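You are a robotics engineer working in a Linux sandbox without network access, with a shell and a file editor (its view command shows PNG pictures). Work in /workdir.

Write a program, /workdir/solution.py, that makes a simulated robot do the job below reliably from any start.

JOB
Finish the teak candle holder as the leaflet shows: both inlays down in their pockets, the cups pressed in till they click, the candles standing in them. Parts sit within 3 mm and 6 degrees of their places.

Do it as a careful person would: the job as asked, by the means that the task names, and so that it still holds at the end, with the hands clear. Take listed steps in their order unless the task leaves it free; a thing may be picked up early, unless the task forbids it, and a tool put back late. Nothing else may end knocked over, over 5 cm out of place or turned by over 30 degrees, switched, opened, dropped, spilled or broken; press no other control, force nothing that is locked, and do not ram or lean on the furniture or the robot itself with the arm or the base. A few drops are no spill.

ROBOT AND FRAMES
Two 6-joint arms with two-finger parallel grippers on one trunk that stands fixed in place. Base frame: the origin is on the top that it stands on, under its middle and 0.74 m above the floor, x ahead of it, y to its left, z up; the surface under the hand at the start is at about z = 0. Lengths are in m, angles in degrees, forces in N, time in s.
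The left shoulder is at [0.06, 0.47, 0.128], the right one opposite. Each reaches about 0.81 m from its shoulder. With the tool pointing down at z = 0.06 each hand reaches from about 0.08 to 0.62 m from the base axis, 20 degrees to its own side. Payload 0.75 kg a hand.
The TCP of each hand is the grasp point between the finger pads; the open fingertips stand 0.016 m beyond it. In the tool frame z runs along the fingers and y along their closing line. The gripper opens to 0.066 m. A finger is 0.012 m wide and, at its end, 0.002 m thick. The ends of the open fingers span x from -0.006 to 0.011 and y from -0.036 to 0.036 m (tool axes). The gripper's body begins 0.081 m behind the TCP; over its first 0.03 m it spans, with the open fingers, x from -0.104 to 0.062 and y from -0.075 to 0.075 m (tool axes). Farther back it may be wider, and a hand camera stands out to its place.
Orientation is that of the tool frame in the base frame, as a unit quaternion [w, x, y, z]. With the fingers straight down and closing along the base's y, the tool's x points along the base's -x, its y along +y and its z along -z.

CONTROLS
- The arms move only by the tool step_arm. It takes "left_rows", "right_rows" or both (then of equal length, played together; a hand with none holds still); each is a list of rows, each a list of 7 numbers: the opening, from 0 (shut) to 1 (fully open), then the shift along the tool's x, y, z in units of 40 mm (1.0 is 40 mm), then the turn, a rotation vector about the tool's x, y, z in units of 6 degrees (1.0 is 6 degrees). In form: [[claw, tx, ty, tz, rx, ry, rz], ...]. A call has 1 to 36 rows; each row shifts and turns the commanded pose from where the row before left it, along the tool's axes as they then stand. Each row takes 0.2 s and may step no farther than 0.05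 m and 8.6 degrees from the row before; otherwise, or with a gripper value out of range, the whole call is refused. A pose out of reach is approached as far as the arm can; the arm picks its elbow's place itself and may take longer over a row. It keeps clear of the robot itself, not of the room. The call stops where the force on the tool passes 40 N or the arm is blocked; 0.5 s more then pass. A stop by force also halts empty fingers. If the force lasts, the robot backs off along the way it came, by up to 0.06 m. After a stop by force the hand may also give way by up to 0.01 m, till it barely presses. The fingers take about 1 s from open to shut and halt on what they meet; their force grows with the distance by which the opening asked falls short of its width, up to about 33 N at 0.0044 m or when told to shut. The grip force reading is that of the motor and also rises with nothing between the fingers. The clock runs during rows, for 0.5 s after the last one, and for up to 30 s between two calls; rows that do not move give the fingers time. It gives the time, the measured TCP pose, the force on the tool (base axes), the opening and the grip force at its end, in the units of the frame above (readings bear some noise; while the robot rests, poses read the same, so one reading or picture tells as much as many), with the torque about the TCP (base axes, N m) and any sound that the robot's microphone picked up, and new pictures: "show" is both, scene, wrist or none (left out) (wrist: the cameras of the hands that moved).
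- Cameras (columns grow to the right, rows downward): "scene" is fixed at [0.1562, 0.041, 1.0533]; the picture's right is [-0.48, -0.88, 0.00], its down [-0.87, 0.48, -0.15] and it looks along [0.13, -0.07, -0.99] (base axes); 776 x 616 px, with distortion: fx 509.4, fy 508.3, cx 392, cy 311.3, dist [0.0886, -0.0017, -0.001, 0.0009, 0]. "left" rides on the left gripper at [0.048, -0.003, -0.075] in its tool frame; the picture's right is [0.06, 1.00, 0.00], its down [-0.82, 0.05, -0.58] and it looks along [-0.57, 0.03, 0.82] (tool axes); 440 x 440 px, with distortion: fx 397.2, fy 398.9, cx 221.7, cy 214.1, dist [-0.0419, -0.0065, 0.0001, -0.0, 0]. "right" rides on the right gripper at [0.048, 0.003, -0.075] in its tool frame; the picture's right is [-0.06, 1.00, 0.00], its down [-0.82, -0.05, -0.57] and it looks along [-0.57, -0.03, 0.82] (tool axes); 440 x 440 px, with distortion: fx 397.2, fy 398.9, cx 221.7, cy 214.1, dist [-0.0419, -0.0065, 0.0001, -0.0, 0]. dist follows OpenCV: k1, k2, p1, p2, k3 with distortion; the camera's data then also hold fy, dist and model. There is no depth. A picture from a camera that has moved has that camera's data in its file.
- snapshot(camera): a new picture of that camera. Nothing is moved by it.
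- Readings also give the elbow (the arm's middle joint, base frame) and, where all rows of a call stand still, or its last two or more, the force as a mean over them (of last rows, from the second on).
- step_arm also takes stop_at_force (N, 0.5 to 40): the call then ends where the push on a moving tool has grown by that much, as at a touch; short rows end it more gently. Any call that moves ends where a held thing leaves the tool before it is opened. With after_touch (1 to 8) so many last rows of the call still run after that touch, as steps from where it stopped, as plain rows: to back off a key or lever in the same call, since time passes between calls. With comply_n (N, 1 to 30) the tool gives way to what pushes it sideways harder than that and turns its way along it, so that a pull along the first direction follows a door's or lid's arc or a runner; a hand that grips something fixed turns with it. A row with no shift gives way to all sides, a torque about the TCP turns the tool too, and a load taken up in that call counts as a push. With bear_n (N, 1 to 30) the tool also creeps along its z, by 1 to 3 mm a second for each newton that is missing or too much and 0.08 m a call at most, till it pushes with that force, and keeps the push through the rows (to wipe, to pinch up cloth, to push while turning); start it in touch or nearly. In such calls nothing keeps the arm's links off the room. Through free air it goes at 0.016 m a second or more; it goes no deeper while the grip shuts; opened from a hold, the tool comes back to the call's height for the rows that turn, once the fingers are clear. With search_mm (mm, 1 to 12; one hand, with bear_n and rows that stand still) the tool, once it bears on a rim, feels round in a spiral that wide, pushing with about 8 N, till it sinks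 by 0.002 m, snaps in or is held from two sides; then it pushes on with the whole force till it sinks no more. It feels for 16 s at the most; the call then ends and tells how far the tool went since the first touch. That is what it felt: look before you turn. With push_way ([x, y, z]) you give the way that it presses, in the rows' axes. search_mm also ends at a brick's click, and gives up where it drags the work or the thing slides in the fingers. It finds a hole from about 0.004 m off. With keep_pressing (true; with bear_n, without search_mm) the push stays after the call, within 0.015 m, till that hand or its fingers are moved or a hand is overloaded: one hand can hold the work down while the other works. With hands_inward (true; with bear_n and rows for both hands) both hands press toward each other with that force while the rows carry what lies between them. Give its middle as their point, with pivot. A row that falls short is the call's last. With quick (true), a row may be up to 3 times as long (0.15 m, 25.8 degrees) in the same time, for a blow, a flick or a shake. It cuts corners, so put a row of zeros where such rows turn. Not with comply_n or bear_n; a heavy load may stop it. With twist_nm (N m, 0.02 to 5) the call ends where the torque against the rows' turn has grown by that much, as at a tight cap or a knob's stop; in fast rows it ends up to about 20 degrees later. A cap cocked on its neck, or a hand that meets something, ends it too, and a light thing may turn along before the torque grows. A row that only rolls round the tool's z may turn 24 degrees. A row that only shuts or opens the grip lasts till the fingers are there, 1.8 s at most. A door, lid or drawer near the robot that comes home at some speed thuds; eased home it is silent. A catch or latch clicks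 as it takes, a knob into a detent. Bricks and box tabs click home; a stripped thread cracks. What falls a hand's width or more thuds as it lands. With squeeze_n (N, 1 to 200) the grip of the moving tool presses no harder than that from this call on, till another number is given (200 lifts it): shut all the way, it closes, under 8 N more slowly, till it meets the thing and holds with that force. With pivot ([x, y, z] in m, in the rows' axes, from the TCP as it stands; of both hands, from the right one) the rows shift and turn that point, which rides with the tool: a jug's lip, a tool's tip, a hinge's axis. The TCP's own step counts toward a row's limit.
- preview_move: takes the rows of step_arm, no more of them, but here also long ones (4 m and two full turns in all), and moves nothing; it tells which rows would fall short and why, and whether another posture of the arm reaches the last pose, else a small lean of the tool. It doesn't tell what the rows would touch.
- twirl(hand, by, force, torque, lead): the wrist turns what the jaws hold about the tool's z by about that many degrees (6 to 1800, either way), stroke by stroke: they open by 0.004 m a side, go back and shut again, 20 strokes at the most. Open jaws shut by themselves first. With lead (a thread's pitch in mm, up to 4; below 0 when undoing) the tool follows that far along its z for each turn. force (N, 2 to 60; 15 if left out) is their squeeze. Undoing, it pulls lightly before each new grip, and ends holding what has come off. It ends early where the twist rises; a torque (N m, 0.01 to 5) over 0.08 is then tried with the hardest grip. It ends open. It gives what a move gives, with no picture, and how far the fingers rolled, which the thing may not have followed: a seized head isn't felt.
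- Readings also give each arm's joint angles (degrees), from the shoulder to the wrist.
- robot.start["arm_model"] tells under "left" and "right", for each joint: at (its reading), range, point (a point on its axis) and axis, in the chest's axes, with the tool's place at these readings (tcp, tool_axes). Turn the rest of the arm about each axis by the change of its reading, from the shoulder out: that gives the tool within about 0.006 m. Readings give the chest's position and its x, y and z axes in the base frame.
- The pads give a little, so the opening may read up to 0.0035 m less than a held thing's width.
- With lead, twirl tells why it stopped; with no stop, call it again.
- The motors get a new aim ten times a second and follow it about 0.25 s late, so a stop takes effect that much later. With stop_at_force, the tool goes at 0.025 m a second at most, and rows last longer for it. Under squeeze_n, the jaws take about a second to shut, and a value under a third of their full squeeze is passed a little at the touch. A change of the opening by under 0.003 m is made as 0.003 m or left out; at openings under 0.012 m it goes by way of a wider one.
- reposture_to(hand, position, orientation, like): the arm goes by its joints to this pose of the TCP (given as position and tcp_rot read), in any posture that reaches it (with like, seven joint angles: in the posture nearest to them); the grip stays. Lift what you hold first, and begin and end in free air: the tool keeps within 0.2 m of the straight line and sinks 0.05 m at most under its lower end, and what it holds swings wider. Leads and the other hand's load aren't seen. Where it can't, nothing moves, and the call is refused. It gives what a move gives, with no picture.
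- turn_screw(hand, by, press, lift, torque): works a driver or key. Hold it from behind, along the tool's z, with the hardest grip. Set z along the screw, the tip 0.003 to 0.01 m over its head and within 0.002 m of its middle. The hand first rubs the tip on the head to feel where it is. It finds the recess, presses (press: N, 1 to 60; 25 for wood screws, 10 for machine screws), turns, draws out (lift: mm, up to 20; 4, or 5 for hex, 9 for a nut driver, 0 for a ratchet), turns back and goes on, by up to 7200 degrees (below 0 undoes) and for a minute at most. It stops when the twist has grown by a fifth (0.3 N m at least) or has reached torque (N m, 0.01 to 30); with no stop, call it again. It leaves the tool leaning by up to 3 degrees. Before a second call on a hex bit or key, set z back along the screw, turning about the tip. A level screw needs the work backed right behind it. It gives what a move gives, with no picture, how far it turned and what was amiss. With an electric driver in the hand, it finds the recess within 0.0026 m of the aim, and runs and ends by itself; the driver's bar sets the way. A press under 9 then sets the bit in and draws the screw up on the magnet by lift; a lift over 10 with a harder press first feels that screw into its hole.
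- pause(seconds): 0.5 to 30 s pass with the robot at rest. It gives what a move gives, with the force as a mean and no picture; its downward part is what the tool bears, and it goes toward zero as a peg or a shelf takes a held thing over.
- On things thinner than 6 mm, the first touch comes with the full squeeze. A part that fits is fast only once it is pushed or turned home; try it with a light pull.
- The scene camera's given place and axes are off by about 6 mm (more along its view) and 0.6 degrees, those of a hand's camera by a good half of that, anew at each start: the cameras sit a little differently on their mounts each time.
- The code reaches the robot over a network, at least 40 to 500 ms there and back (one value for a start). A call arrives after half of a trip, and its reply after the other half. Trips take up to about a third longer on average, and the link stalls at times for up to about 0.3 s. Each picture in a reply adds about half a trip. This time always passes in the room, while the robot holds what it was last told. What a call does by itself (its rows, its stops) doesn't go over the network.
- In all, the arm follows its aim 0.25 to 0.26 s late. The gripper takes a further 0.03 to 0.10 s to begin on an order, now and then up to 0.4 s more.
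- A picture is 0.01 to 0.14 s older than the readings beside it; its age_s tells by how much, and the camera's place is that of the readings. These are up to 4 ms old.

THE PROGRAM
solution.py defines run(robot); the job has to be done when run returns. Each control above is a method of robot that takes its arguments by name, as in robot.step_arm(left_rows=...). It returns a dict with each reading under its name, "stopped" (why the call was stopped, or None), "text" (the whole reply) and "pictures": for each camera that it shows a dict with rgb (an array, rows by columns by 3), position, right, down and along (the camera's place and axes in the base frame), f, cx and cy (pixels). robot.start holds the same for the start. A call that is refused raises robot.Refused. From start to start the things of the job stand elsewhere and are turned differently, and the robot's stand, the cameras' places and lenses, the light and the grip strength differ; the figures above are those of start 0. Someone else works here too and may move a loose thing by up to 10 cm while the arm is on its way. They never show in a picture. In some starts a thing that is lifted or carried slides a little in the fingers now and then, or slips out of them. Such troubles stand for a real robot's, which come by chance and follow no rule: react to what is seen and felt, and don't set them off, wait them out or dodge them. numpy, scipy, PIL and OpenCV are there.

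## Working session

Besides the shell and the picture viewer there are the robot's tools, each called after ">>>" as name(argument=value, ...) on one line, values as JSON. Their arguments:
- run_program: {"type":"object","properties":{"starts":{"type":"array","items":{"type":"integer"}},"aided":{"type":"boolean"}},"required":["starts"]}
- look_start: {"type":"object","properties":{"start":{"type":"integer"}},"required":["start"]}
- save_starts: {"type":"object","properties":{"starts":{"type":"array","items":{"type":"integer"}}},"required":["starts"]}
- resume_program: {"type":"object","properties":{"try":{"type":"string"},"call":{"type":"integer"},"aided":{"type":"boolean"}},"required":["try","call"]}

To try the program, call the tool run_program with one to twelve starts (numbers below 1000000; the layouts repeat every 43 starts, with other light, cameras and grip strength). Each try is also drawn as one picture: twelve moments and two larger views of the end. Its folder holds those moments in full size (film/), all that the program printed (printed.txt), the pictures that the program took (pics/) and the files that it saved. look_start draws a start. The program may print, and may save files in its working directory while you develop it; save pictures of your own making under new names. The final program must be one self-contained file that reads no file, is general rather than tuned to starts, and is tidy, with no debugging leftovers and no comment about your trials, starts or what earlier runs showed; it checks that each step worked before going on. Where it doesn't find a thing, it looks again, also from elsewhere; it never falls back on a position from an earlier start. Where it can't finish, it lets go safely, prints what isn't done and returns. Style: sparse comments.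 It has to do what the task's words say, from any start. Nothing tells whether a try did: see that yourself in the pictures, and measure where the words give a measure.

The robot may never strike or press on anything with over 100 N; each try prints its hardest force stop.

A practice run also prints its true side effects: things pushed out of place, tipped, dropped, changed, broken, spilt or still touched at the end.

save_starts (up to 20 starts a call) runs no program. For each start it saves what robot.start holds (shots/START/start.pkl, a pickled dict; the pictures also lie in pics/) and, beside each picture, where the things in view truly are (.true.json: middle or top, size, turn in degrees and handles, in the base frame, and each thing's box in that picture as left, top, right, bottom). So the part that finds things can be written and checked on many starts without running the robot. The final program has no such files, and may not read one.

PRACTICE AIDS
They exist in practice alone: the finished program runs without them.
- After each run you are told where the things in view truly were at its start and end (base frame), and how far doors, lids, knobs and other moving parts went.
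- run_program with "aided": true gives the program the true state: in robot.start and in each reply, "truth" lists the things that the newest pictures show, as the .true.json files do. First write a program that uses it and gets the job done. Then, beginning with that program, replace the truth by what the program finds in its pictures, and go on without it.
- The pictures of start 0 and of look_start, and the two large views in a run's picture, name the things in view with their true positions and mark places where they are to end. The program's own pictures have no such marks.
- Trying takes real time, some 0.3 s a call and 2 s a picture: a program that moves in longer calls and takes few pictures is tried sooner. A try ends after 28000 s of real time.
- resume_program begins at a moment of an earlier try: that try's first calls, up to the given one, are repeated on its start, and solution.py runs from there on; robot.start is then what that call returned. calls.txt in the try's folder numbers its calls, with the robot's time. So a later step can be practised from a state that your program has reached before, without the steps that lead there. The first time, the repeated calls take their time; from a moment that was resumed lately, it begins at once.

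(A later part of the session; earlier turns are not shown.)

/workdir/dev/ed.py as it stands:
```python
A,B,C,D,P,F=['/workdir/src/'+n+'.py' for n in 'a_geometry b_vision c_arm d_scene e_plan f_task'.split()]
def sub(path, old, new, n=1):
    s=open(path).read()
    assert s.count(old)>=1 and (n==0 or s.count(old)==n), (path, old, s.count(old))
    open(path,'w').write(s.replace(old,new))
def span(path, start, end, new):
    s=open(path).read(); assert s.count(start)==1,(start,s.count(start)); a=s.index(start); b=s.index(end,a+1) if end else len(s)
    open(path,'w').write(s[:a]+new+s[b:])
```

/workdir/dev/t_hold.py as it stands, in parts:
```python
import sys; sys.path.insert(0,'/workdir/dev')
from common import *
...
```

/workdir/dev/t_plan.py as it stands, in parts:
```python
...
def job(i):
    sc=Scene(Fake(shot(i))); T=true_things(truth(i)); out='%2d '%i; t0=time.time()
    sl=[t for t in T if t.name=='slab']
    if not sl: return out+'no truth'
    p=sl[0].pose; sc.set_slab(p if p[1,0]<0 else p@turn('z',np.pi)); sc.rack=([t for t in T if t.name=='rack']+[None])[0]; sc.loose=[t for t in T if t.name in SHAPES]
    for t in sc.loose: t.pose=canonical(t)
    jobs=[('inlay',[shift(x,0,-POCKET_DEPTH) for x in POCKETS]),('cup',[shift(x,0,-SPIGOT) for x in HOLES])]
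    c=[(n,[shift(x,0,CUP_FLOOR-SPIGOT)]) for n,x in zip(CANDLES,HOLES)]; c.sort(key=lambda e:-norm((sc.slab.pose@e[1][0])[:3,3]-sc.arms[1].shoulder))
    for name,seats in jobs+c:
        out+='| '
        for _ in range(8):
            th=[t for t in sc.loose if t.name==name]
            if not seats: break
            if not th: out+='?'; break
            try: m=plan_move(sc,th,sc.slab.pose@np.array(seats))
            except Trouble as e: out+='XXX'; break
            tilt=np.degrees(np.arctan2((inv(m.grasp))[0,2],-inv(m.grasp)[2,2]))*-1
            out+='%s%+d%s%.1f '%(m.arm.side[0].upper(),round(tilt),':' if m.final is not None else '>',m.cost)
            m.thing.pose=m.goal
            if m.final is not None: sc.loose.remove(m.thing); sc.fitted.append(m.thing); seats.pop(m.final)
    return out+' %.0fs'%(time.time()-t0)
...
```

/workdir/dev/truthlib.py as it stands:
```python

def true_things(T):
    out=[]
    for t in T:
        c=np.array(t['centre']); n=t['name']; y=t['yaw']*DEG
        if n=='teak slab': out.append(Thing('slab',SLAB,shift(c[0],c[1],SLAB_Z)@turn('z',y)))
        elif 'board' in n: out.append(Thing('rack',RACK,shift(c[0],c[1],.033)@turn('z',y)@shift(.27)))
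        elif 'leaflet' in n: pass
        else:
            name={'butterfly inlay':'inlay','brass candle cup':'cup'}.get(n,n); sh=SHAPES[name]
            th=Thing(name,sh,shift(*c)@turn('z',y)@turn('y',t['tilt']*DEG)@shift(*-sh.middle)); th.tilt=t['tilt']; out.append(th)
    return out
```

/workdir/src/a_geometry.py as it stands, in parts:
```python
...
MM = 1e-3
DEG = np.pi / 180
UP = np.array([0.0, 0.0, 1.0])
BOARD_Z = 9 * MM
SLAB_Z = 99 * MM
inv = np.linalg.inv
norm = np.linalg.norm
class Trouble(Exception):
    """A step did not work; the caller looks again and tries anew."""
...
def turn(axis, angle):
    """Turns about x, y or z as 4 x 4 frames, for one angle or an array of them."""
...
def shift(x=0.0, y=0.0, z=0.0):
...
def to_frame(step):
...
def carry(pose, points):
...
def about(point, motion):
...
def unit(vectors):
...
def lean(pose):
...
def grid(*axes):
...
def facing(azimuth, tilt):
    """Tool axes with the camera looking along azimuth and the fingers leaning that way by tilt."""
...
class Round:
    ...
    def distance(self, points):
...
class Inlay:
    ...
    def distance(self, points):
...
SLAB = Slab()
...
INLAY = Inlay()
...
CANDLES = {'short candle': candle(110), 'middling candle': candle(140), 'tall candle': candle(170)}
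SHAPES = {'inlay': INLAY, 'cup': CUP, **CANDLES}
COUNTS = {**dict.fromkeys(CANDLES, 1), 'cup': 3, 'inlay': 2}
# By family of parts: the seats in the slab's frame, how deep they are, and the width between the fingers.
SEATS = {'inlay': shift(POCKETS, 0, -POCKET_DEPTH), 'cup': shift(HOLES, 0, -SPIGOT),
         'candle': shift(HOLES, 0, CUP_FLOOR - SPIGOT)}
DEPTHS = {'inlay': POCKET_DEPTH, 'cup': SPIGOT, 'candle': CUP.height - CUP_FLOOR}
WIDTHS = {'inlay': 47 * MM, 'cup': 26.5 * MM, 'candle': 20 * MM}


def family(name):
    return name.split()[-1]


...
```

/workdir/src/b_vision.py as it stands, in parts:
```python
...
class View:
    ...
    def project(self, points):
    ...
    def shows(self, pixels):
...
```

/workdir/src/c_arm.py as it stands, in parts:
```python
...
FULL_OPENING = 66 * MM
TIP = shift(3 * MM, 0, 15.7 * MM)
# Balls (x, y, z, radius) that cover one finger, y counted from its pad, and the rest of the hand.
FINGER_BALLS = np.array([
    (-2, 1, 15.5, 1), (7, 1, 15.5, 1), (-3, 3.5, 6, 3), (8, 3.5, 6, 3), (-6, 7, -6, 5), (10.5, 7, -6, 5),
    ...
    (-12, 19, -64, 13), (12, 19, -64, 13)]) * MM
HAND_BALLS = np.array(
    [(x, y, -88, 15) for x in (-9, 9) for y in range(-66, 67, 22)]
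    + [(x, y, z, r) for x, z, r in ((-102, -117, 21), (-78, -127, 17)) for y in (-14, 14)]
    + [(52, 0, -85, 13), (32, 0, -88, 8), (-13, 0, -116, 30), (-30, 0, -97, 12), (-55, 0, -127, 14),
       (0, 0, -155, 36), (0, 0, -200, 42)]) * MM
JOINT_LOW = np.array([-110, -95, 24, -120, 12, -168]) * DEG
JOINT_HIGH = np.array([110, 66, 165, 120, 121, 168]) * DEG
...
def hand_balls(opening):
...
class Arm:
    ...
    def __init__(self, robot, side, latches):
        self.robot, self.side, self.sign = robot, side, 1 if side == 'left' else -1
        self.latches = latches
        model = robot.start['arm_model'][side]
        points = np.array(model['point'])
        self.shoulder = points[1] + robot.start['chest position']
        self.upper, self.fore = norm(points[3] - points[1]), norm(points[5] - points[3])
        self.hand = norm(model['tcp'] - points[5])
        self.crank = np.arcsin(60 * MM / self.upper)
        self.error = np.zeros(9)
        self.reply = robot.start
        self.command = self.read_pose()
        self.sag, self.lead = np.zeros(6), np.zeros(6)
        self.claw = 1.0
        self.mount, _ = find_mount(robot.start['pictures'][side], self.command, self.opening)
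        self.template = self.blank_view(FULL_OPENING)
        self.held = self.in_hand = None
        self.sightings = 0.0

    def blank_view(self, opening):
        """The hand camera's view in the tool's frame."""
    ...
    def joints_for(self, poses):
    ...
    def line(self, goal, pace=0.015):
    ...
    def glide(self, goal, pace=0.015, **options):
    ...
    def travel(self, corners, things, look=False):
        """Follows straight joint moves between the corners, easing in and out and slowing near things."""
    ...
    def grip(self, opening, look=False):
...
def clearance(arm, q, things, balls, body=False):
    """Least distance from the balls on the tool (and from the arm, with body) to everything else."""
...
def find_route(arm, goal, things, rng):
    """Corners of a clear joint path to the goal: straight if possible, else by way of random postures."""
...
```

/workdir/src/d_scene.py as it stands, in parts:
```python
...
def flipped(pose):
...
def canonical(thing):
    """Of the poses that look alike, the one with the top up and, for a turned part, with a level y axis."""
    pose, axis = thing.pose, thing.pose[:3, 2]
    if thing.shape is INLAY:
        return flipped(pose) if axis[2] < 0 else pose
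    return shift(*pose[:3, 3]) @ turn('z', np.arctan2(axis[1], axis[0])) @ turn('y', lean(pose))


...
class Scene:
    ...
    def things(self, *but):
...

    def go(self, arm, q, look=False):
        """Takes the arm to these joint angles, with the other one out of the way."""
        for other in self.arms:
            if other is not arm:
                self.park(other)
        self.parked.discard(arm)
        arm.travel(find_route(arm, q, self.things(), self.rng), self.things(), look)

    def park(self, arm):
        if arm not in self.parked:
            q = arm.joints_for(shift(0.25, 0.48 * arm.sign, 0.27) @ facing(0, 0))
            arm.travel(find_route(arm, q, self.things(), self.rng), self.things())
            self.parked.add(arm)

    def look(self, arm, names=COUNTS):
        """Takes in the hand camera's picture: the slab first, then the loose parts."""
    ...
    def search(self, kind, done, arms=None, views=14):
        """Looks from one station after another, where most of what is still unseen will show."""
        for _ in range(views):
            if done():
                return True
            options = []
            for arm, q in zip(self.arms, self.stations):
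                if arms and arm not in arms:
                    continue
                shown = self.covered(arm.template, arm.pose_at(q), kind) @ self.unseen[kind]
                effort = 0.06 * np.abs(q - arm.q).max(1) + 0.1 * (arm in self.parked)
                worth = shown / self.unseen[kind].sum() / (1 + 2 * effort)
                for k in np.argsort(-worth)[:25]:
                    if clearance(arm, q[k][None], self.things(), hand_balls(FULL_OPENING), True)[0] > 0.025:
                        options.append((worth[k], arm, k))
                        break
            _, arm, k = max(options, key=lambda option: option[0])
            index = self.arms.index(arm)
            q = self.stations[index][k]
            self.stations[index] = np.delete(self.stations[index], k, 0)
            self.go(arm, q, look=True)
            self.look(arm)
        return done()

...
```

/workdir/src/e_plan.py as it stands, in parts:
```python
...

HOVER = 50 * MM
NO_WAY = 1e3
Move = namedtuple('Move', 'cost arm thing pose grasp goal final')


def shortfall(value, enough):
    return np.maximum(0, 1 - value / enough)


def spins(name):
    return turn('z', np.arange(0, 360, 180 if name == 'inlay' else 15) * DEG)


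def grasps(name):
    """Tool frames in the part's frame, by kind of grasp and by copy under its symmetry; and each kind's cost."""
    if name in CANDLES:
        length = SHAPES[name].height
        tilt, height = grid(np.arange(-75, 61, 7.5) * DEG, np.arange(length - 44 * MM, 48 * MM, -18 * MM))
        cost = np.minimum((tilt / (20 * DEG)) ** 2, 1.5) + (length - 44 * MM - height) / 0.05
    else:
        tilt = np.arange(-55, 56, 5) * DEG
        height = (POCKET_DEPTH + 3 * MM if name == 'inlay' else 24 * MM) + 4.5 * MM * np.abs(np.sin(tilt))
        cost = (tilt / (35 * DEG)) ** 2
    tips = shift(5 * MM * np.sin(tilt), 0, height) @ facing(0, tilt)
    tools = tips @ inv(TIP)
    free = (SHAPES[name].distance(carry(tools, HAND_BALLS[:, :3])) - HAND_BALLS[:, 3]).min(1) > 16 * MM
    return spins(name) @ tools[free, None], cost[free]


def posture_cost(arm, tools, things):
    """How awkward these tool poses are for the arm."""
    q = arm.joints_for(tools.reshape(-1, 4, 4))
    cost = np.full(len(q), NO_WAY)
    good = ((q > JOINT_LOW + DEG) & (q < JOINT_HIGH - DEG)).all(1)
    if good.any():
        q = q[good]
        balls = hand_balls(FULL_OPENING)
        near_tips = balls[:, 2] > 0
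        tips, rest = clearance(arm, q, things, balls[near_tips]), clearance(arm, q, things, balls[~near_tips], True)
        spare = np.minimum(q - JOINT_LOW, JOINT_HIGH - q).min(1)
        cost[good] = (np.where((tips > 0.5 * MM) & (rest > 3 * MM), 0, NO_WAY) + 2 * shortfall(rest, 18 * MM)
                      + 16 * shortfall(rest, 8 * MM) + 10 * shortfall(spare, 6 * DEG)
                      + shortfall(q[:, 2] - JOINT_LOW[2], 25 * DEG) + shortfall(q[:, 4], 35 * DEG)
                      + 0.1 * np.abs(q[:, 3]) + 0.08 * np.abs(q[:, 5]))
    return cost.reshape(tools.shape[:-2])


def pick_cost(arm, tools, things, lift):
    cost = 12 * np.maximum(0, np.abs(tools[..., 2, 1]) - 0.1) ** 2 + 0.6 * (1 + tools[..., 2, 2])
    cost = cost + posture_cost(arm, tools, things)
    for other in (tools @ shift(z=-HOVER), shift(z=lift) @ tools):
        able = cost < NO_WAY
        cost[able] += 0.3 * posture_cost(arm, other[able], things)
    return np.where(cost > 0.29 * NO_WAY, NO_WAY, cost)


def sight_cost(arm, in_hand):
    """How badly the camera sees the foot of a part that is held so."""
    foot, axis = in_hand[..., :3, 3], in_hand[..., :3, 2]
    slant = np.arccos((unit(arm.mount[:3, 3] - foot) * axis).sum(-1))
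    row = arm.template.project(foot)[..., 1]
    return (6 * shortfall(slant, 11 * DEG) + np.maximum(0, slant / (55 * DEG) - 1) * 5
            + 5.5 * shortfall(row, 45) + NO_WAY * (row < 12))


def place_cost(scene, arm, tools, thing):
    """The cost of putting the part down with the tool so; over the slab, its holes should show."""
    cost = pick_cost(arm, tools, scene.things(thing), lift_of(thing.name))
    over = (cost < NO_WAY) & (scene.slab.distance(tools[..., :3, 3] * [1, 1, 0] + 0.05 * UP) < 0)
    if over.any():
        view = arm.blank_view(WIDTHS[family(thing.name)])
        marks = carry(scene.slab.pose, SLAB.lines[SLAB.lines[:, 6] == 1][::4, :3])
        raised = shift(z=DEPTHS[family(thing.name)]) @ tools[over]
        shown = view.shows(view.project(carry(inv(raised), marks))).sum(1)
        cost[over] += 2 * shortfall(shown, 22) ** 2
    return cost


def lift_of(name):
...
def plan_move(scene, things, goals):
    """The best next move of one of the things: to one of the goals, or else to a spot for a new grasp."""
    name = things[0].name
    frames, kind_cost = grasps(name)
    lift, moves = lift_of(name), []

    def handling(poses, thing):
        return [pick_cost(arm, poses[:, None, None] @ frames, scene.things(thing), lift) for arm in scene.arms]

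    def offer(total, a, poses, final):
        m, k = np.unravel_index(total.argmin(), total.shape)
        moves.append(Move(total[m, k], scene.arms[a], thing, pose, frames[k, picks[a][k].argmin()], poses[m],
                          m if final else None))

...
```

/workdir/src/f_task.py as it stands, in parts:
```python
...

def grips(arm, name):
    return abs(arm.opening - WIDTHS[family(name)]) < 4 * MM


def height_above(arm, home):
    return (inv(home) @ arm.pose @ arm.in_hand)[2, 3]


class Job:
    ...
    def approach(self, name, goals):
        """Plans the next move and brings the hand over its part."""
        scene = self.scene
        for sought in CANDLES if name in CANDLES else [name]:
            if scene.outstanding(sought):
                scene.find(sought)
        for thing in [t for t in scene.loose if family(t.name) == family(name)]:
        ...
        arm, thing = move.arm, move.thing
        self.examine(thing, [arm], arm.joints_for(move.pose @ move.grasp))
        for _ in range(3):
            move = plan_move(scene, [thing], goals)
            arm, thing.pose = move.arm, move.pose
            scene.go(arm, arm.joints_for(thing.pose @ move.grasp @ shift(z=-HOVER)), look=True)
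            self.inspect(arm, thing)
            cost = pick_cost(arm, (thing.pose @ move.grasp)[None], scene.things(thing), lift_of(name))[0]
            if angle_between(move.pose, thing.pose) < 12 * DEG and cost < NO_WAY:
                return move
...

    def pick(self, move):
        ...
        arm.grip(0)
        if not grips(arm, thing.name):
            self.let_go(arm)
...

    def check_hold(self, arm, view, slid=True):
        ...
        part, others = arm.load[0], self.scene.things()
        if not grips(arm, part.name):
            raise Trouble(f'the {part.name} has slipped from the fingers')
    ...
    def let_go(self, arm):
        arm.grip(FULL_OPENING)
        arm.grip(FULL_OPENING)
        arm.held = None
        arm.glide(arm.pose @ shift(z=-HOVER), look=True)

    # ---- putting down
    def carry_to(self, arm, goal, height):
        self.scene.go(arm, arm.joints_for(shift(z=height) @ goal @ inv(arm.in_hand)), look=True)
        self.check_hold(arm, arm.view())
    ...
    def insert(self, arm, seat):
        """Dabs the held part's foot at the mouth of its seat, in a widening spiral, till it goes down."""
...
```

View /workdir/pics/z.png

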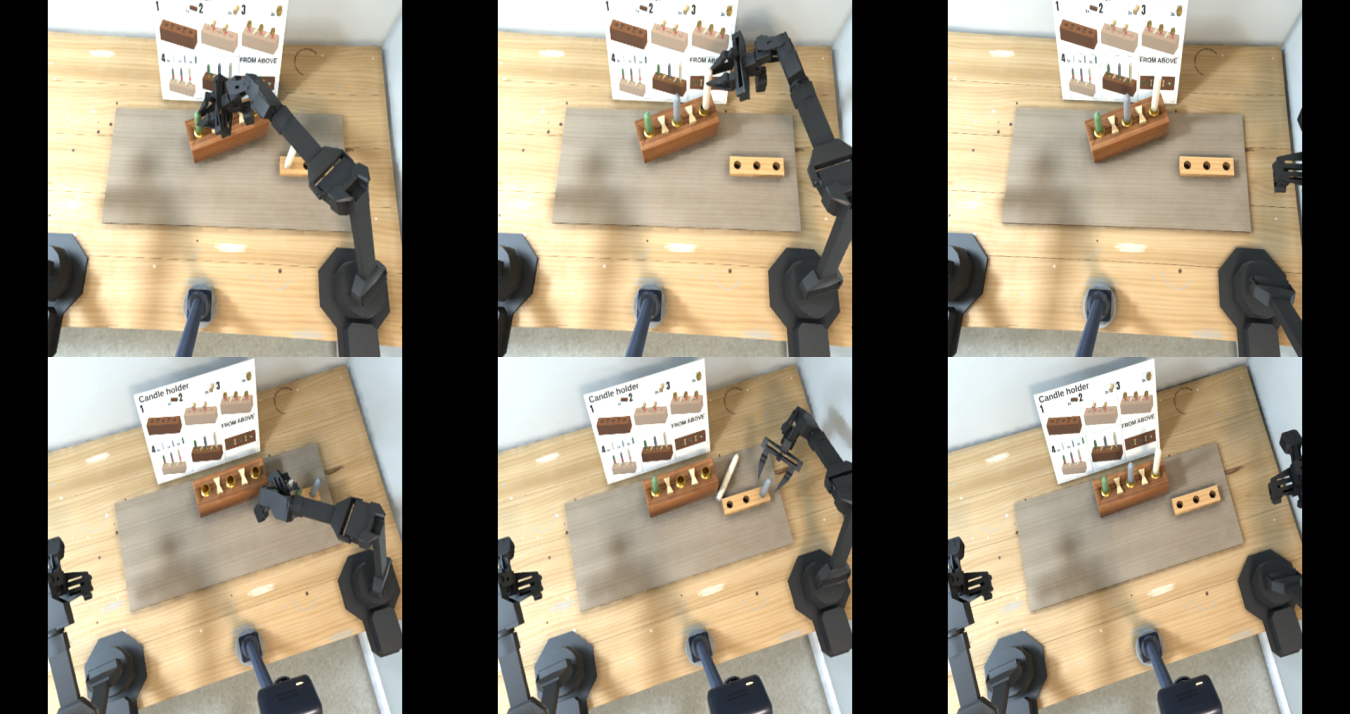

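```bash
cd /workdir; python3 - <<'E'
import cv2,numpy as np,glob
m=cv2.imread(sorted(glob.glob('runs/020_start53/film/*'))[10])[70:160,425:515]
n=cv2.imread(sorted(glob.glob('runs/020_start52/film/*'))[10])[25:115,360:450]
cv2.imwrite('pics/z.png',np.hstack([cv2.resize(np.clip(x*2.2,0,255).astype(np.uint8),None,fx=5,fy=5,interpolation=cv2.INTER_CUBIC) for x in (m,n)]))
E
```

```text
(no output)
```

View /workdir/pics/z.png

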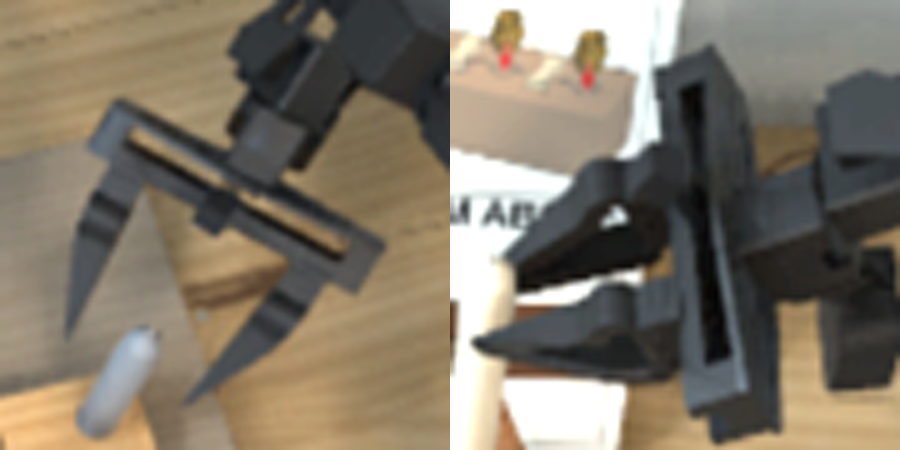

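```bash
cd /workdir; cat > /tmp/e.py <<'E'
import sys; sys.path.insert(0,'/workdir/dev')
from ed import *
span(C,"FINGER_BALLS = np.array([","HAND_BALLS = np.array(",'''FINGER_BALLS = np.array([(x, y, z, r) for xs, y, z, r in (
    ((-2, 7), 1, 15.5, 1), ((-3, 9), 3, 6, 2.5), ((-6, 11), 5.2, -6, 4), ((-9.5, 13), 8.2, -19, 6),
    ((-13, 1, 15), 11.5, -34, 8), ((-17, 0, 17), 15.5, -51, 11), ((-14, 14), 18, -68, 12)) for x in xs]) * MM
''')
sub(A,"WIDTHS = {'inlay': 47 * MM, 'cup': 26.5 * MM, 'candle': 20 * MM}\n","WIDTHS = {'inlay': 47 * MM, 'cup': 26.5 * MM, 'candle': 20 * MM}\nGAPES = {'inlay': 62 * MM, 'cup': 50 * MM, 'candle': 44 * MM}\n")
sub(P,"def posture_cost(arm, tools, things):","def posture_cost(arm, tools, things, name):")
sub(P,"balls = hand_balls(FULL_OPENING)","balls = hand_balls(GAPES[family(name)])")
span(P,"def pick_cost(","def sight_cost(",'''def pick_cost(arm, tools, things, name):
    askew = np.abs(tools[..., 2, 1])
    cost = 12 * np.maximum(0, askew - 0.1) ** 2 + 0.6 * (1 + tools[..., 2, 2]) + NO_WAY * (askew > 0.6)
    for share, poses in ((1, tools), (0.3, tools @ shift(z=-HOVER)), (0.3, shift(z=lift_of(name)) @ tools)):
        able = cost < 0.29 * NO_WAY
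        cost[able] += share * posture_cost(arm, poses[able], things, name)
    return np.where(cost > 0.29 * NO_WAY, NO_WAY, cost)


''')
sub(P,"cost = pick_cost(arm, tools, scene.things(thing), lift_of(thing.name))","cost = pick_cost(arm, tools, scene.things(thing), thing.name)")
sub(P,"scene.things(thing), lift) for arm","scene.things(thing), name) for arm")
sub(P,"    lift, moves = lift_of(name), []\n","    moves = []\n")
sub(F,"scene.things(thing), lift_of(name))[0]","scene.things(thing), name)[0]")
E
python3 /tmp/e.py; python3 dev/t_plan.py 3 22 40 34 7 2 13 16 21 31
```

```text
 3 | L+20:0.8 XXX| R+10:0.2 L+10:0.1 L+35:2.7 | R-7:2.1 | R+0:0.4 | R+0:0.8  11s
22 | L+0:0.2 R-20>7.1 L+5:0.3 | L+0:0.1 L+0:0.1 L-10:0.7 | R-60:2.7 | R-52:2.5 | R+7:0.5  7s
40 | L+5:0.3 XXX| L+0:0.1 L+15:0.4 R+20:0.7 | R-60:3.1 | R+7:0.8 | R+0:0.1  6s
34 | L+25:1.4 L+0>2.3 R+0:0.1 | R+0:0.1 L+15:0.3 R+10:0.5 | R+0:1.0 | R+0:0.0 | R-7:1.3  5s
 7 | R+25:0.9 L+55>3.2 R+0:0.1 | L+15:1.1 L+20:1.1 L+25:1.3 | R-60:3.0 | R-52:2.5 | R+0:0.4  8s
 2 | L+15:0.6 R-10:0.8 | L+5:0.1 L+25:0.9 L-50>2.9 R+0:0.1 | R-45:3.4 | R+0:0.2 | R+0:0.4  7s
13 | L+10:0.2 L+30:1.6 | L+0:0.1 R+5:0.3 L+0>2.0 R+0:0.2 | R-60:3.4 | R+0:0.8 | R+0:0.5  7s
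16 | L+5:0.2 L+25:1.4 | L+0:0.0 L+15:0.4 R+0:1.1 | R-45:2.6 | R+0:0.3 | R+0:0.4  2s
21 | R+20:0.9 L+30:1.9 | L+15:0.4 R+25:1.0 L+0>2.0 R+5:0.4 | R-7:2.2 | R+0:0.0 | R+0:0.0  7s
31 | L+5:0.4 L+25:1.5 | L+0:0.1 R+0:0.1 R+25:2.1 | R-45:3.2 | R+0:0.5 | R+0:0.0  3s
```

```bash
cd /workdir; cat > /tmp/e.py <<'E'
import sys; sys.path.insert(0,'/workdir/dev')
from ed import *
span(A,"# By family of parts: the seats","SEATS =","# By family of parts: the seats in the slab's frame, and how deep they are.\n")
span(A,"WIDTHS = {","\n\ndef family","")
span(P,"HOVER = 50 * MM",None,'''HOVER = 50 * MM
NO_WAY = 1e3
# Tool frames in the part's frame, by kind and by copy under the part's symmetry; each kind's cost; the part's
# width between the fingers; and the opening to come and leave with.
Grasps = namedtuple('Grasps', 'frames cost width gape')
Move = namedtuple('Move', 'cost arm thing pose grasps tool goal final')


def shortfall(value, enough):
    return np.maximum(0, 1 - value / enough)


def spins(name):
    return turn('z', np.arange(0, 360, 180 if name == 'inlay' else 15) * DEG)


def tilted_tips(tilt, height):
    return shift(5 * MM * np.sin(tilt), 0, height) @ facing(0, tilt)


def list_grasps(name, tips, cost, width, gape):
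    tools = tips @ inv(TIP)
    free = (SHAPES[name].distance(carry(tools, HAND_BALLS[:, :3])) - HAND_BALLS[:, 3]).min(1) > 16 * MM
    return Grasps(spins(name) @ tools[free, None], cost[free], width * MM, gape * MM)


def fitting_grasps(name):
    """The grasps in which the part can go into its seat."""
    if name in CANDLES:
        highest = SHAPES[name].height - 44 * MM
        tilt, height = grid(np.arange(-75, 61, 7.5) * DEG, np.arange(highest, 48 * MM, -18 * MM))
        cost = np.minimum((tilt / (20 * DEG)) ** 2, 1.5) + (highest - height) / 0.05
        return list_grasps(name, tilted_tips(tilt, height), cost, 20, 44)
    tilt = np.arange(-55, 56, 5) * DEG
    height, width, gape = (15, 47, 62) if name == 'inlay' else (24, 26.5, 50)
    tips = tilted_tips(tilt, (height + 4.5 * np.abs(np.sin(tilt))) * MM)
    return list_grasps(name, tips, (tilt / (35 * DEG)) ** 2, width, gape)


def shifting_grasps(name):
    """Further sets of grasps that serve only to take a part out of an awkward place."""
    if name == 'cup':
        tilt = np.outer([-1, 1], [65, 75, 85, 105, 120, 135]).ravel() * DEG
        tips = tilted_tips(tilt, np.where(np.abs(tilt) < 90 * DEG, 28.5, 9) * MM)
        return [list_grasps(name, tips, 0 * tilt, 26.5, 50)]
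    if name == 'inlay':
        steep, slight = np.array([-90, -78, -66, 66, 78, 90]) * DEG, np.arange(-20, 21, 10) * DEG
        around = np.arange(0, 360, 15) * DEG
        faces = shift(0, -13 * MM * np.sin(around), 12 * MM) @ turn('z', around) @ turn('x', np.pi / 2)
        return [list_grasps(name, tilted_tips(steep, 12 * MM), 0 * steep, 47, 62),
                list_grasps(name, turn('z', np.pi / 2) @ tilted_tips(slight, 12 * MM), 10 * slight ** 2, 14, 32),
                list_grasps(name, faces @ tilted_tips(np.pi / 2, 0), 0 * around, 23, 42)]
    return []


def lift_of(name):
    return 45 * MM if name in CANDLES else 35 * MM


def posture_cost(arm, tools, things, gape):
    """How awkward these tool poses are for the arm."""
    q = arm.joints_for(tools)
    cost = np.full(len(q), NO_WAY)
    good = ((q > JOINT_LOW + DEG) & (q < JOINT_HIGH - DEG)).all(1)
    if good.any():
        q, balls = q[good], hand_balls(gape)
        near_tips = balls[:, 2] > -10 * MM
        tips, rest = clearance(arm, q, things, balls[near_tips]), clearance(arm, q, things, balls[~near_tips], True)
        spare = np.minimum(q - JOINT_LOW, JOINT_HIGH - q).min(1)
        cost[good] = (np.where((tips > 0.5 * MM) & (rest > 3 * MM), 0, NO_WAY) + 2 * shortfall(rest, 20 * MM)
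                      + 16 * shortfall(rest, 8 * MM) + 10 * shortfall(spare, 6 * DEG)
                      + shortfall(q[:, 2] - JOINT_LOW[2], 25 * DEG) + shortfall(q[:, 4], 35 * DEG)
                      + 0.1 * np.abs(q[:, 3]) + 0.08 * np.abs(q[:, 5]))
    return cost


def pick_cost(scene, arm, tools, thing, gape):
    """The cost of coming to, standing in and lifting from these tool poses."""
    askew = np.abs(tools[..., 2, 1])
    cost = 12 * np.maximum(0, askew - 0.1) ** 2 + 0.6 * (1 + tools[..., 2, 2]) + NO_WAY * (askew > 0.6)
    for share, poses in ((1, tools), (0.3, tools @ shift(z=-HOVER)), (0.3, shift(z=lift_of(thing.name)) @ tools)):
        able = cost < 0.29 * NO_WAY
        cost[able] += share * posture_cost(arm, poses[able], scene.things(thing), gape)
    return np.where(cost > 0.29 * NO_WAY, NO_WAY, cost)


def sight_cost(arm, in_hand):
    """How badly the camera sees the foot of a part that is held so."""
    foot, axis = in_hand[..., :3, 3], in_hand[..., :3, 2]
    slant = np.arccos((unit(arm.mount[:3, 3] - foot) * axis).sum(-1))
    row = arm.template.project(foot)[..., 1]
    return (6 * shortfall(slant, 11 * DEG) + np.maximum(0, slant / (55 * DEG) - 1) * 5
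            + 5.5 * shortfall(row, 45) + NO_WAY * (row < 12))


def place_cost(scene, arm, tools, thing, grasps):
    """The cost of putting the part down with the tool so; over the slab, its holes should show."""
    cost = pick_cost(scene, arm, tools, thing, grasps.gape)
    over = (cost < NO_WAY) & (scene.slab.distance(tools[..., :3, 3] * [1, 1, 0] + 0.05 * UP) < 0)
    if over.any():
        view = arm.blank_view(grasps.width)
        marks = carry(scene.slab.pose, SLAB.lines[SLAB.lines[:, 6] == 1][::4, :3])
        raised = shift(z=DEPTHS[family(thing.name)]) @ tools[over]
        shown = view.shows(view.project(carry(inv(raised), marks))).sum(1)
        cost[over] += 2 * shortfall(shown, 22) ** 2
    return cost


def free_spots(scene, thing, lying=False):
    """Poses in which the part can be set down for a new grasp: on the board, or a candle in a cup."""
    x, y = grid(np.arange(0.235, 0.48, 0.04), np.arange(-0.24, 0.29, 0.04))
    points = np.c_[x, y, np.full(len(x), 0.025)]
    free = np.min([t.distance(points) for t in scene.things(thing)], axis=0) > 0.058
    places = shift(x[free], y[free], BOARD_Z)[:, None]
    if lying:
        stance = turn('y', (90 if thing.name == 'inlay' else 77) * DEG) @ shift(*-thing.shape.middle)
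        stance[2, 3] -= carry(stance, thing.shape.hull)[:, 2].min()
        return (places[::3] @ turn('z', np.arange(0, 360, 30) * DEG) @ stance).reshape(-1, 4, 4)
    if thing.name in CANDLES:
        cups = scene.slab.pose @ SEATS['candle']
        taken = [any(norm((t.pose - cup)[:3, 3]) < 0.02 for t in scene.things() if t.name in CANDLES) for cup in cups]
        return np.vstack([cups[~np.array(taken)], places[::2, 0]])
    return (places @ turn('z', np.arange(0, 180, 20 if thing.name == 'inlay' else 180) * DEG)).reshape(-1, 4, 4)


def toppling_cost(name, spots):
    return 6.0 * (name in CANDLES) * (spots[:, 2, 3] < SLAB_Z / 2)


def list_moves(scene, thing, pose, goals, best):
    """Moves of one part: to a goal, and as long as none is cheap, to spots for a new grasp.

    The costs are arrays by arm, pose and kind of grasp.
    """
    name, usual = thing.name, fitting_grasps(thing.name)
    detour = 4.0 if name in CANDLES else 1.3

    def handling(grasps, poses):
        tools = poses[:, None, None] @ grasps.frames
        return np.array([pick_cost(scene, arm, tools, thing, grasps.gape) for arm in scene.arms])

    def cheapest(grasps, poses, cost):
        picks = handling(grasps, pose[None])
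        total = cost + picks.min(-1)
        a, m, k = np.unravel_index(total.argmin(), total.shape)
        return Move(total[a, m, k], scene.arms[a], thing, pose, grasps, grasps.frames[k, picks[a, 0, k].argmin()],
                    poses[m], m if poses is goals else None)

    seeing = np.array([sight_cost(arm, inv(usual.frames[:, 0])) for arm in scene.arms])[:, None]
    finish = np.array([place_cost(scene, arm, goals[:, None, None] @ usual.frames, thing, usual).min(-1)
                       for arm in scene.arms]) + usual.cost + seeing
    yield cheapest(usual, goals, finish)
    for lying in [False, True][:1 + (lean(pose) > 50 * DEG and name not in CANDLES)]:
        spots = free_spots(scene, thing, lying)
        if best() < detour * (1 + 2 * lying) + 0.9 or not len(spots):
            return
        downs = handling(usual, spots).min(-1)
        rest = finish.min(1, keepdims=True)
        onward = (downs + (np.minimum(rest, 2 * detour) if lying else rest)).min((0, 2))
        onward += detour + 2 * norm(spots[:, :3, 3] - pose[:3, 3], axis=1) + toppling_cost(name, spots)
        care = usual.cost + seeing if name in CANDLES else 0.2 * usual.cost
        yield cheapest(usual, spots, 0.5 * downs + care + onward[:, None])
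        near = np.argsort(onward)[:60]
        for grasps in shifting_grasps(name):
            if best() > onward.min() + 1.5:
                downs = handling(grasps, spots[near]).min(-1)
                yield cheapest(grasps, spots[near], 1 + 0.5 * downs + grasps.cost + onward[near, None])


def plan_move(scene, things, goals):
    """The best next move of one of the things."""
    stands = [(t, t.pose) for t in things]
    stands += [(t, flipped(t.pose)) for t in things if t.name == 'inlay' and lean(t.pose) > 50 * DEG]
    best = Move(NO_WAY / 4, *[None] * 7)
    for thing, pose in stands:
        for move in list_moves(scene, thing, pose, goals, lambda: best.cost):
            best = min(best, move, key=lambda option: option.cost)
    if best.arm is None:
        raise Trouble(f'the {things[0].name} is out of reach')
    return best


def plan_release(scene, arm, goals):
    """Of the goals and their look-alikes, the one that suits the way the part is held."""
    poses = (goals[:, None] @ spins(arm.held.name)).reshape(-1, 4, 4)
    cost = place_cost(scene, arm, shift(z=4 * MM) @ poses @ inv(arm.in_hand), arm.held, arm.grasps)
    cost += toppling_cost(arm.held.name, poses) + lean(poses)
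    if not (cost < NO_WAY).any():
        raise Trouble(f'the {arm.held.name} cannot be placed as it is held')
    return poses[cost.argmin()]
''')
s=open(F).read().replace('move.grasp','move.tool'); open(F,'w').write(s)
sub(C,"self.held = self.in_hand = None","self.held = self.in_hand = self.grasps = None")
span(F,"def grips(arm, name):","def height_above","def grips(arm):\n    return abs(arm.opening - arm.grasps.width) < 4 * MM\n\n\n")
sub(F,"grips(arm, thing.name)","grips(arm)",0); sub(F,"grips(arm, part.name)","grips(arm)")
sub(F,"cost = pick_cost(arm, (thing.pose @ move.tool)[None], scene.things(thing), name)[0]","cost = pick_cost(scene, arm, (thing.pose @ move.tool)[None], thing, move.grasps.gape)[0]")
sub(F,"""        arm.glide(thing.pose @ move.tool @ shift(z=-20 * MM), look=True)
""","""        arm.glide(thing.pose @ move.tool @ shift(z=-20 * MM), look=True)
""")
sub(F,"""            arm, thing.pose = move.arm, move.pose
""","""            arm, thing.pose = move.arm, move.pose
            arm.grasps, arm.claw = move.grasps, move.grasps.gape / FULL_OPENING
""")
sub(F,"""        arm.grip(FULL_OPENING)
        arm.grip(FULL_OPENING)
        arm.held = None
        arm.glide(arm.pose @ shift(z=-HOVER), look=True)
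""","""        arm.grip(arm.grasps.gape)
        arm.grip(arm.grasps.gape)
        arm.held = None
        arm.glide(arm.pose @ shift(z=-HOVER), look=True)
""")
sub(D,"""        self.go(arm, q, look=True)
        return arm
""","""        self.go(arm, q, FULL_OPENING)
        return arm
""")
sub(D,"""            self.go(arm, q, look=True)
            self.look(arm)""","""            self.go(arm, q, FULL_OPENING)
            self.look(arm)""")
span(D,"    def go(self, arm, q, look=False):","    def park(",'''    def go(self, arm, q, opening=None):
        """Takes the arm to these joint angles for a picture, with the other one out of the way."""
        for other in self.arms:
            if other is not arm:
                self.park(other)
        self.parked.discard(arm)
        if opening is not None:
            arm.claw = opening / FULL_OPENING
        arm.travel(find_route(arm, q, self.things(), self.rng), self.things(), look=True)

''')
sub(F,"""            arm.grasps, arm.claw = move.grasps, move.grasps.gape / FULL_OPENING
            scene.go(arm, arm.joints_for(thing.pose @ move.tool @ shift(z=-HOVER)), look=True)
""","""            arm.grasps = move.grasps
            scene.go(arm, arm.joints_for(thing.pose @ move.tool @ shift(z=-HOVER)), move.grasps.gape)
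""")
sub(F,"@ goal @ inv(arm.in_hand)), look=True)","@ goal @ inv(arm.in_hand)))")
for f in ('spy','t_plan'):
    p=f'/workdir/dev/{f}.py'; s=open(p).read().replace('m.grasp','m.tool'); open(p,'w').write(s)
sub('/workdir/dev/t_plan.py',"round(tilt),':' if m.final is not None else '>',m.cost)","round(tilt),':' if m.final is not None else '>%d>'%(m.grasps.width*1e3),m.cost)")
E
python3 /tmp/e.py; python3 dev/t_plan.py 3 22 40 34 7 2 8 42
```

```text
 3 | L+20:0.8 L-90>47>5.4 L-40:2.9 | R+10:0.1 L+10:0.1 L+35:2.9 | R-7:2.1 | R+0:0.4 | R+0:0.8  16s
22 | L+0:0.2 R+0>14>2.9 L+5:0.3 | L+0:0.0 L+0:0.1 L+15:0.4 | R-60:2.7 | R-52:2.5 | R+7:0.5  7s
40 | L+5:0.3 XXX| L+0:0.1 L+15:0.3 R+20:0.7 | R-60:3.5 | R+7:0.8 | R+0:0.1  5s
34 | L+25:1.3 L+0>47>2.3 R+0:0.1 | R+0:0.0 R+10:0.3 L+0>26>2.0 R+10:0.4 | R+0:1.1 | R+0:0.0 | R-7:1.3  9s
 7 | R+25:0.8 L+50>47>2.9 R+0:0.1 | L+15:0.5 L+20:0.6 L+20:0.7 | R-60:3.3 | R-52:2.5 | R+0:0.4  6s
 2 | L+15:0.6 R-10:1.0 | L+5:0.1 L+20:0.7 L-50>26>2.9 R+10:0.2 | R-45:3.5 | R+0:0.2 | R+0:0.4  6s
 8 | R+20:0.9 L+50>47>3.7 R+20:0.7 | R+30:1.3 L+40:2.1 L+0>26>1.7 R+0:0.0 | R-60:3.5 | R+0:0.1 | R+0:0.6  16s
42 | L+0:0.2 L-40:3.1 | L+0:0.0 L+5:0.1 L+35:3.0 | R-60:2.8 | R-52:2.5 | R-52:2.5  11s
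```

```bash
cd /workdir; cat > /tmp/e.py <<'E'
import sys; sys.path.insert(0,'/workdir/dev')
from ed import *
sub(P,"""        steep, slight = np.array([-90, -78, -66, 66, 78, 90]) * DEG, np.arange(-20, 21, 10) * DEG
        around = np.arange(0, 360, 15) * DEG
""","""        steep, around = np.array([-90, -78, -66, 66, 78, 90]) * DEG, np.arange(0, 360, 15) * DEG
        tilt, askew = grid(np.arange(-20, 21, 10) * DEG, np.arange(-14, 15, 7) * DEG)
        waist = turn('z', np.pi / 2) @ tilted_tips(tilt, 12 * MM) @ turn('x', askew)
""")
sub(P,"list_grasps(name, turn('z', np.pi / 2) @ tilted_tips(slight, 12 * MM), 10 * slight ** 2, 14, 32)","list_grasps(name, waist, 10 * tilt ** 2 + 30 * askew ** 2, 14, 32)")
sub(F,"""        arm.in_hand[1, 3] -= carry(arm.in_hand, (move.tool @ TIP)[:3, 3])[1]
""","""        if thing.shape is INLAY:
            arm.in_hand = squared(arm.in_hand)
        arm.in_hand[1, 3] -= carry(arm.in_hand, (move.tool @ TIP)[:3, 3])[1]
""")
sub(F,"def height_above(",'''def squared(in_hand):
    """The inlay's pose in the hand once the pads have turned its nearest axis into their closing line."""
    axis = in_hand[:3, np.abs(in_hand[1, :3]).argmax()]
    return about(TIP[:3, 3], to_frame(np.r_[0, 0, 0, np.cross(axis, [0, np.sign(axis[1]), 0])])) @ in_hand


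def height_above(''')
E
python3 /tmp/e.py; python3 dev/t_plan.py > /tmp/plan.txt; cat /tmp/plan.txt | cut -c1-150 | awk '{m=0; for(i=1;i<=NF;i++){n=split($i,a,/[:>]/); if(n>1 && a[n]+0>m) m=a[n]+0}; if (m>3.4 || /XXX/ || /\?/) print}'
```

```text
 2 | L+15:0.6 R-10:1.0 | L+5:0.1 L+20:0.7 L-50>26>2.9 R+10:0.2 | R-45:3.5 | R+0:0.2 | R+0:0.4  6s
 3 | L+20:0.8 L-90>47>5.4 L-40:2.9 | R+10:0.1 L+10:0.1 L+35:2.9 | R-7:2.1 | R+0:0.4 | R+0:0.8  18s
 6 | L+0>47>2.0 R+5:0.2 L+0>47>2.1 R+5:0.2 | R+10:0.2 L+20:0.9 L+25:1.4 | R-52:3.7 | R+0:0.2 | R+0:0.0  5s
 8 | R+20:0.9 L+50>47>3.7 R+20:0.7 | R+30:1.3 L+40:2.1 L+0>26>1.7 R+0:0.0 | R-60:3.5 | R+0:0.1 | R+0:0.6  16s
 9 | L+25:1.0 L+5>47>2.3 R+10:0.5 | R+5:0.1 L+15:0.3 L+35:2.0 | R-60:4.2 | R-52:3.0 | R-60:2.7  6s
10 | R+20:0.6 L+30:1.5 | L+15:0.3 L+30:2.2 L+0>26>2.0 R+5:0.1 | R-52:3.7 | R-52:2.5 | R-7:1.7  8s
13 | L+10:0.2 L+30:1.4 | L+0:0.1 R+5:0.3 L+5>26>2.1 R+0:0.1 | R-60:3.8 | R+0:0.8 | R+0:0.5  7s
20 | L-10:0.7 L+35:1.9 | L+5:0.1 L+15:0.4 L+50>26>3.0 R+10:0.2 | R-60:4.2 | R-52:3.0 | R-52:2.7  13s
23 | L+0:0.2 L+0:0.3 | L+0:0.0 L+0:0.1 L+0:0.1 | R-45:3.6 | R-45:3.1 | R-52:2.7  3s
25 | L+10:0.4 L+30:2.4 | L+5:0.0 L+20:0.5 R+25:1.1 | R-52:2.6 | ?| R-7:0.9  4s
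29 | L+30:1.5 ?| R+10:0.3 R+25:1.0 L+0>26>2.4 R+20:0.8 | R+0:0.2 | R+0:0.0 | R-60:2.6  8s
33 | L+5:0.2 L+25:1.0 | L+0:0.1 L+10:0.3 L+35:2.3 | R-52:3.5 | R-7:1.0 | R+0:0.4  5s
37 | L+20:1.0 L+35:2.3 | L+10:0.2 R+10:0.2 L+25:1.5 | R-60:3.6 | R+7:0.5 | R+0:0.2  4s
40 | L+5:0.3 R+10>14>6.0 R+0:0.2 | L+0:0.1 L+15:0.3 R+20:0.7 | R-60:3.5 | R+7:0.8 | R+0:0.1  6s
```

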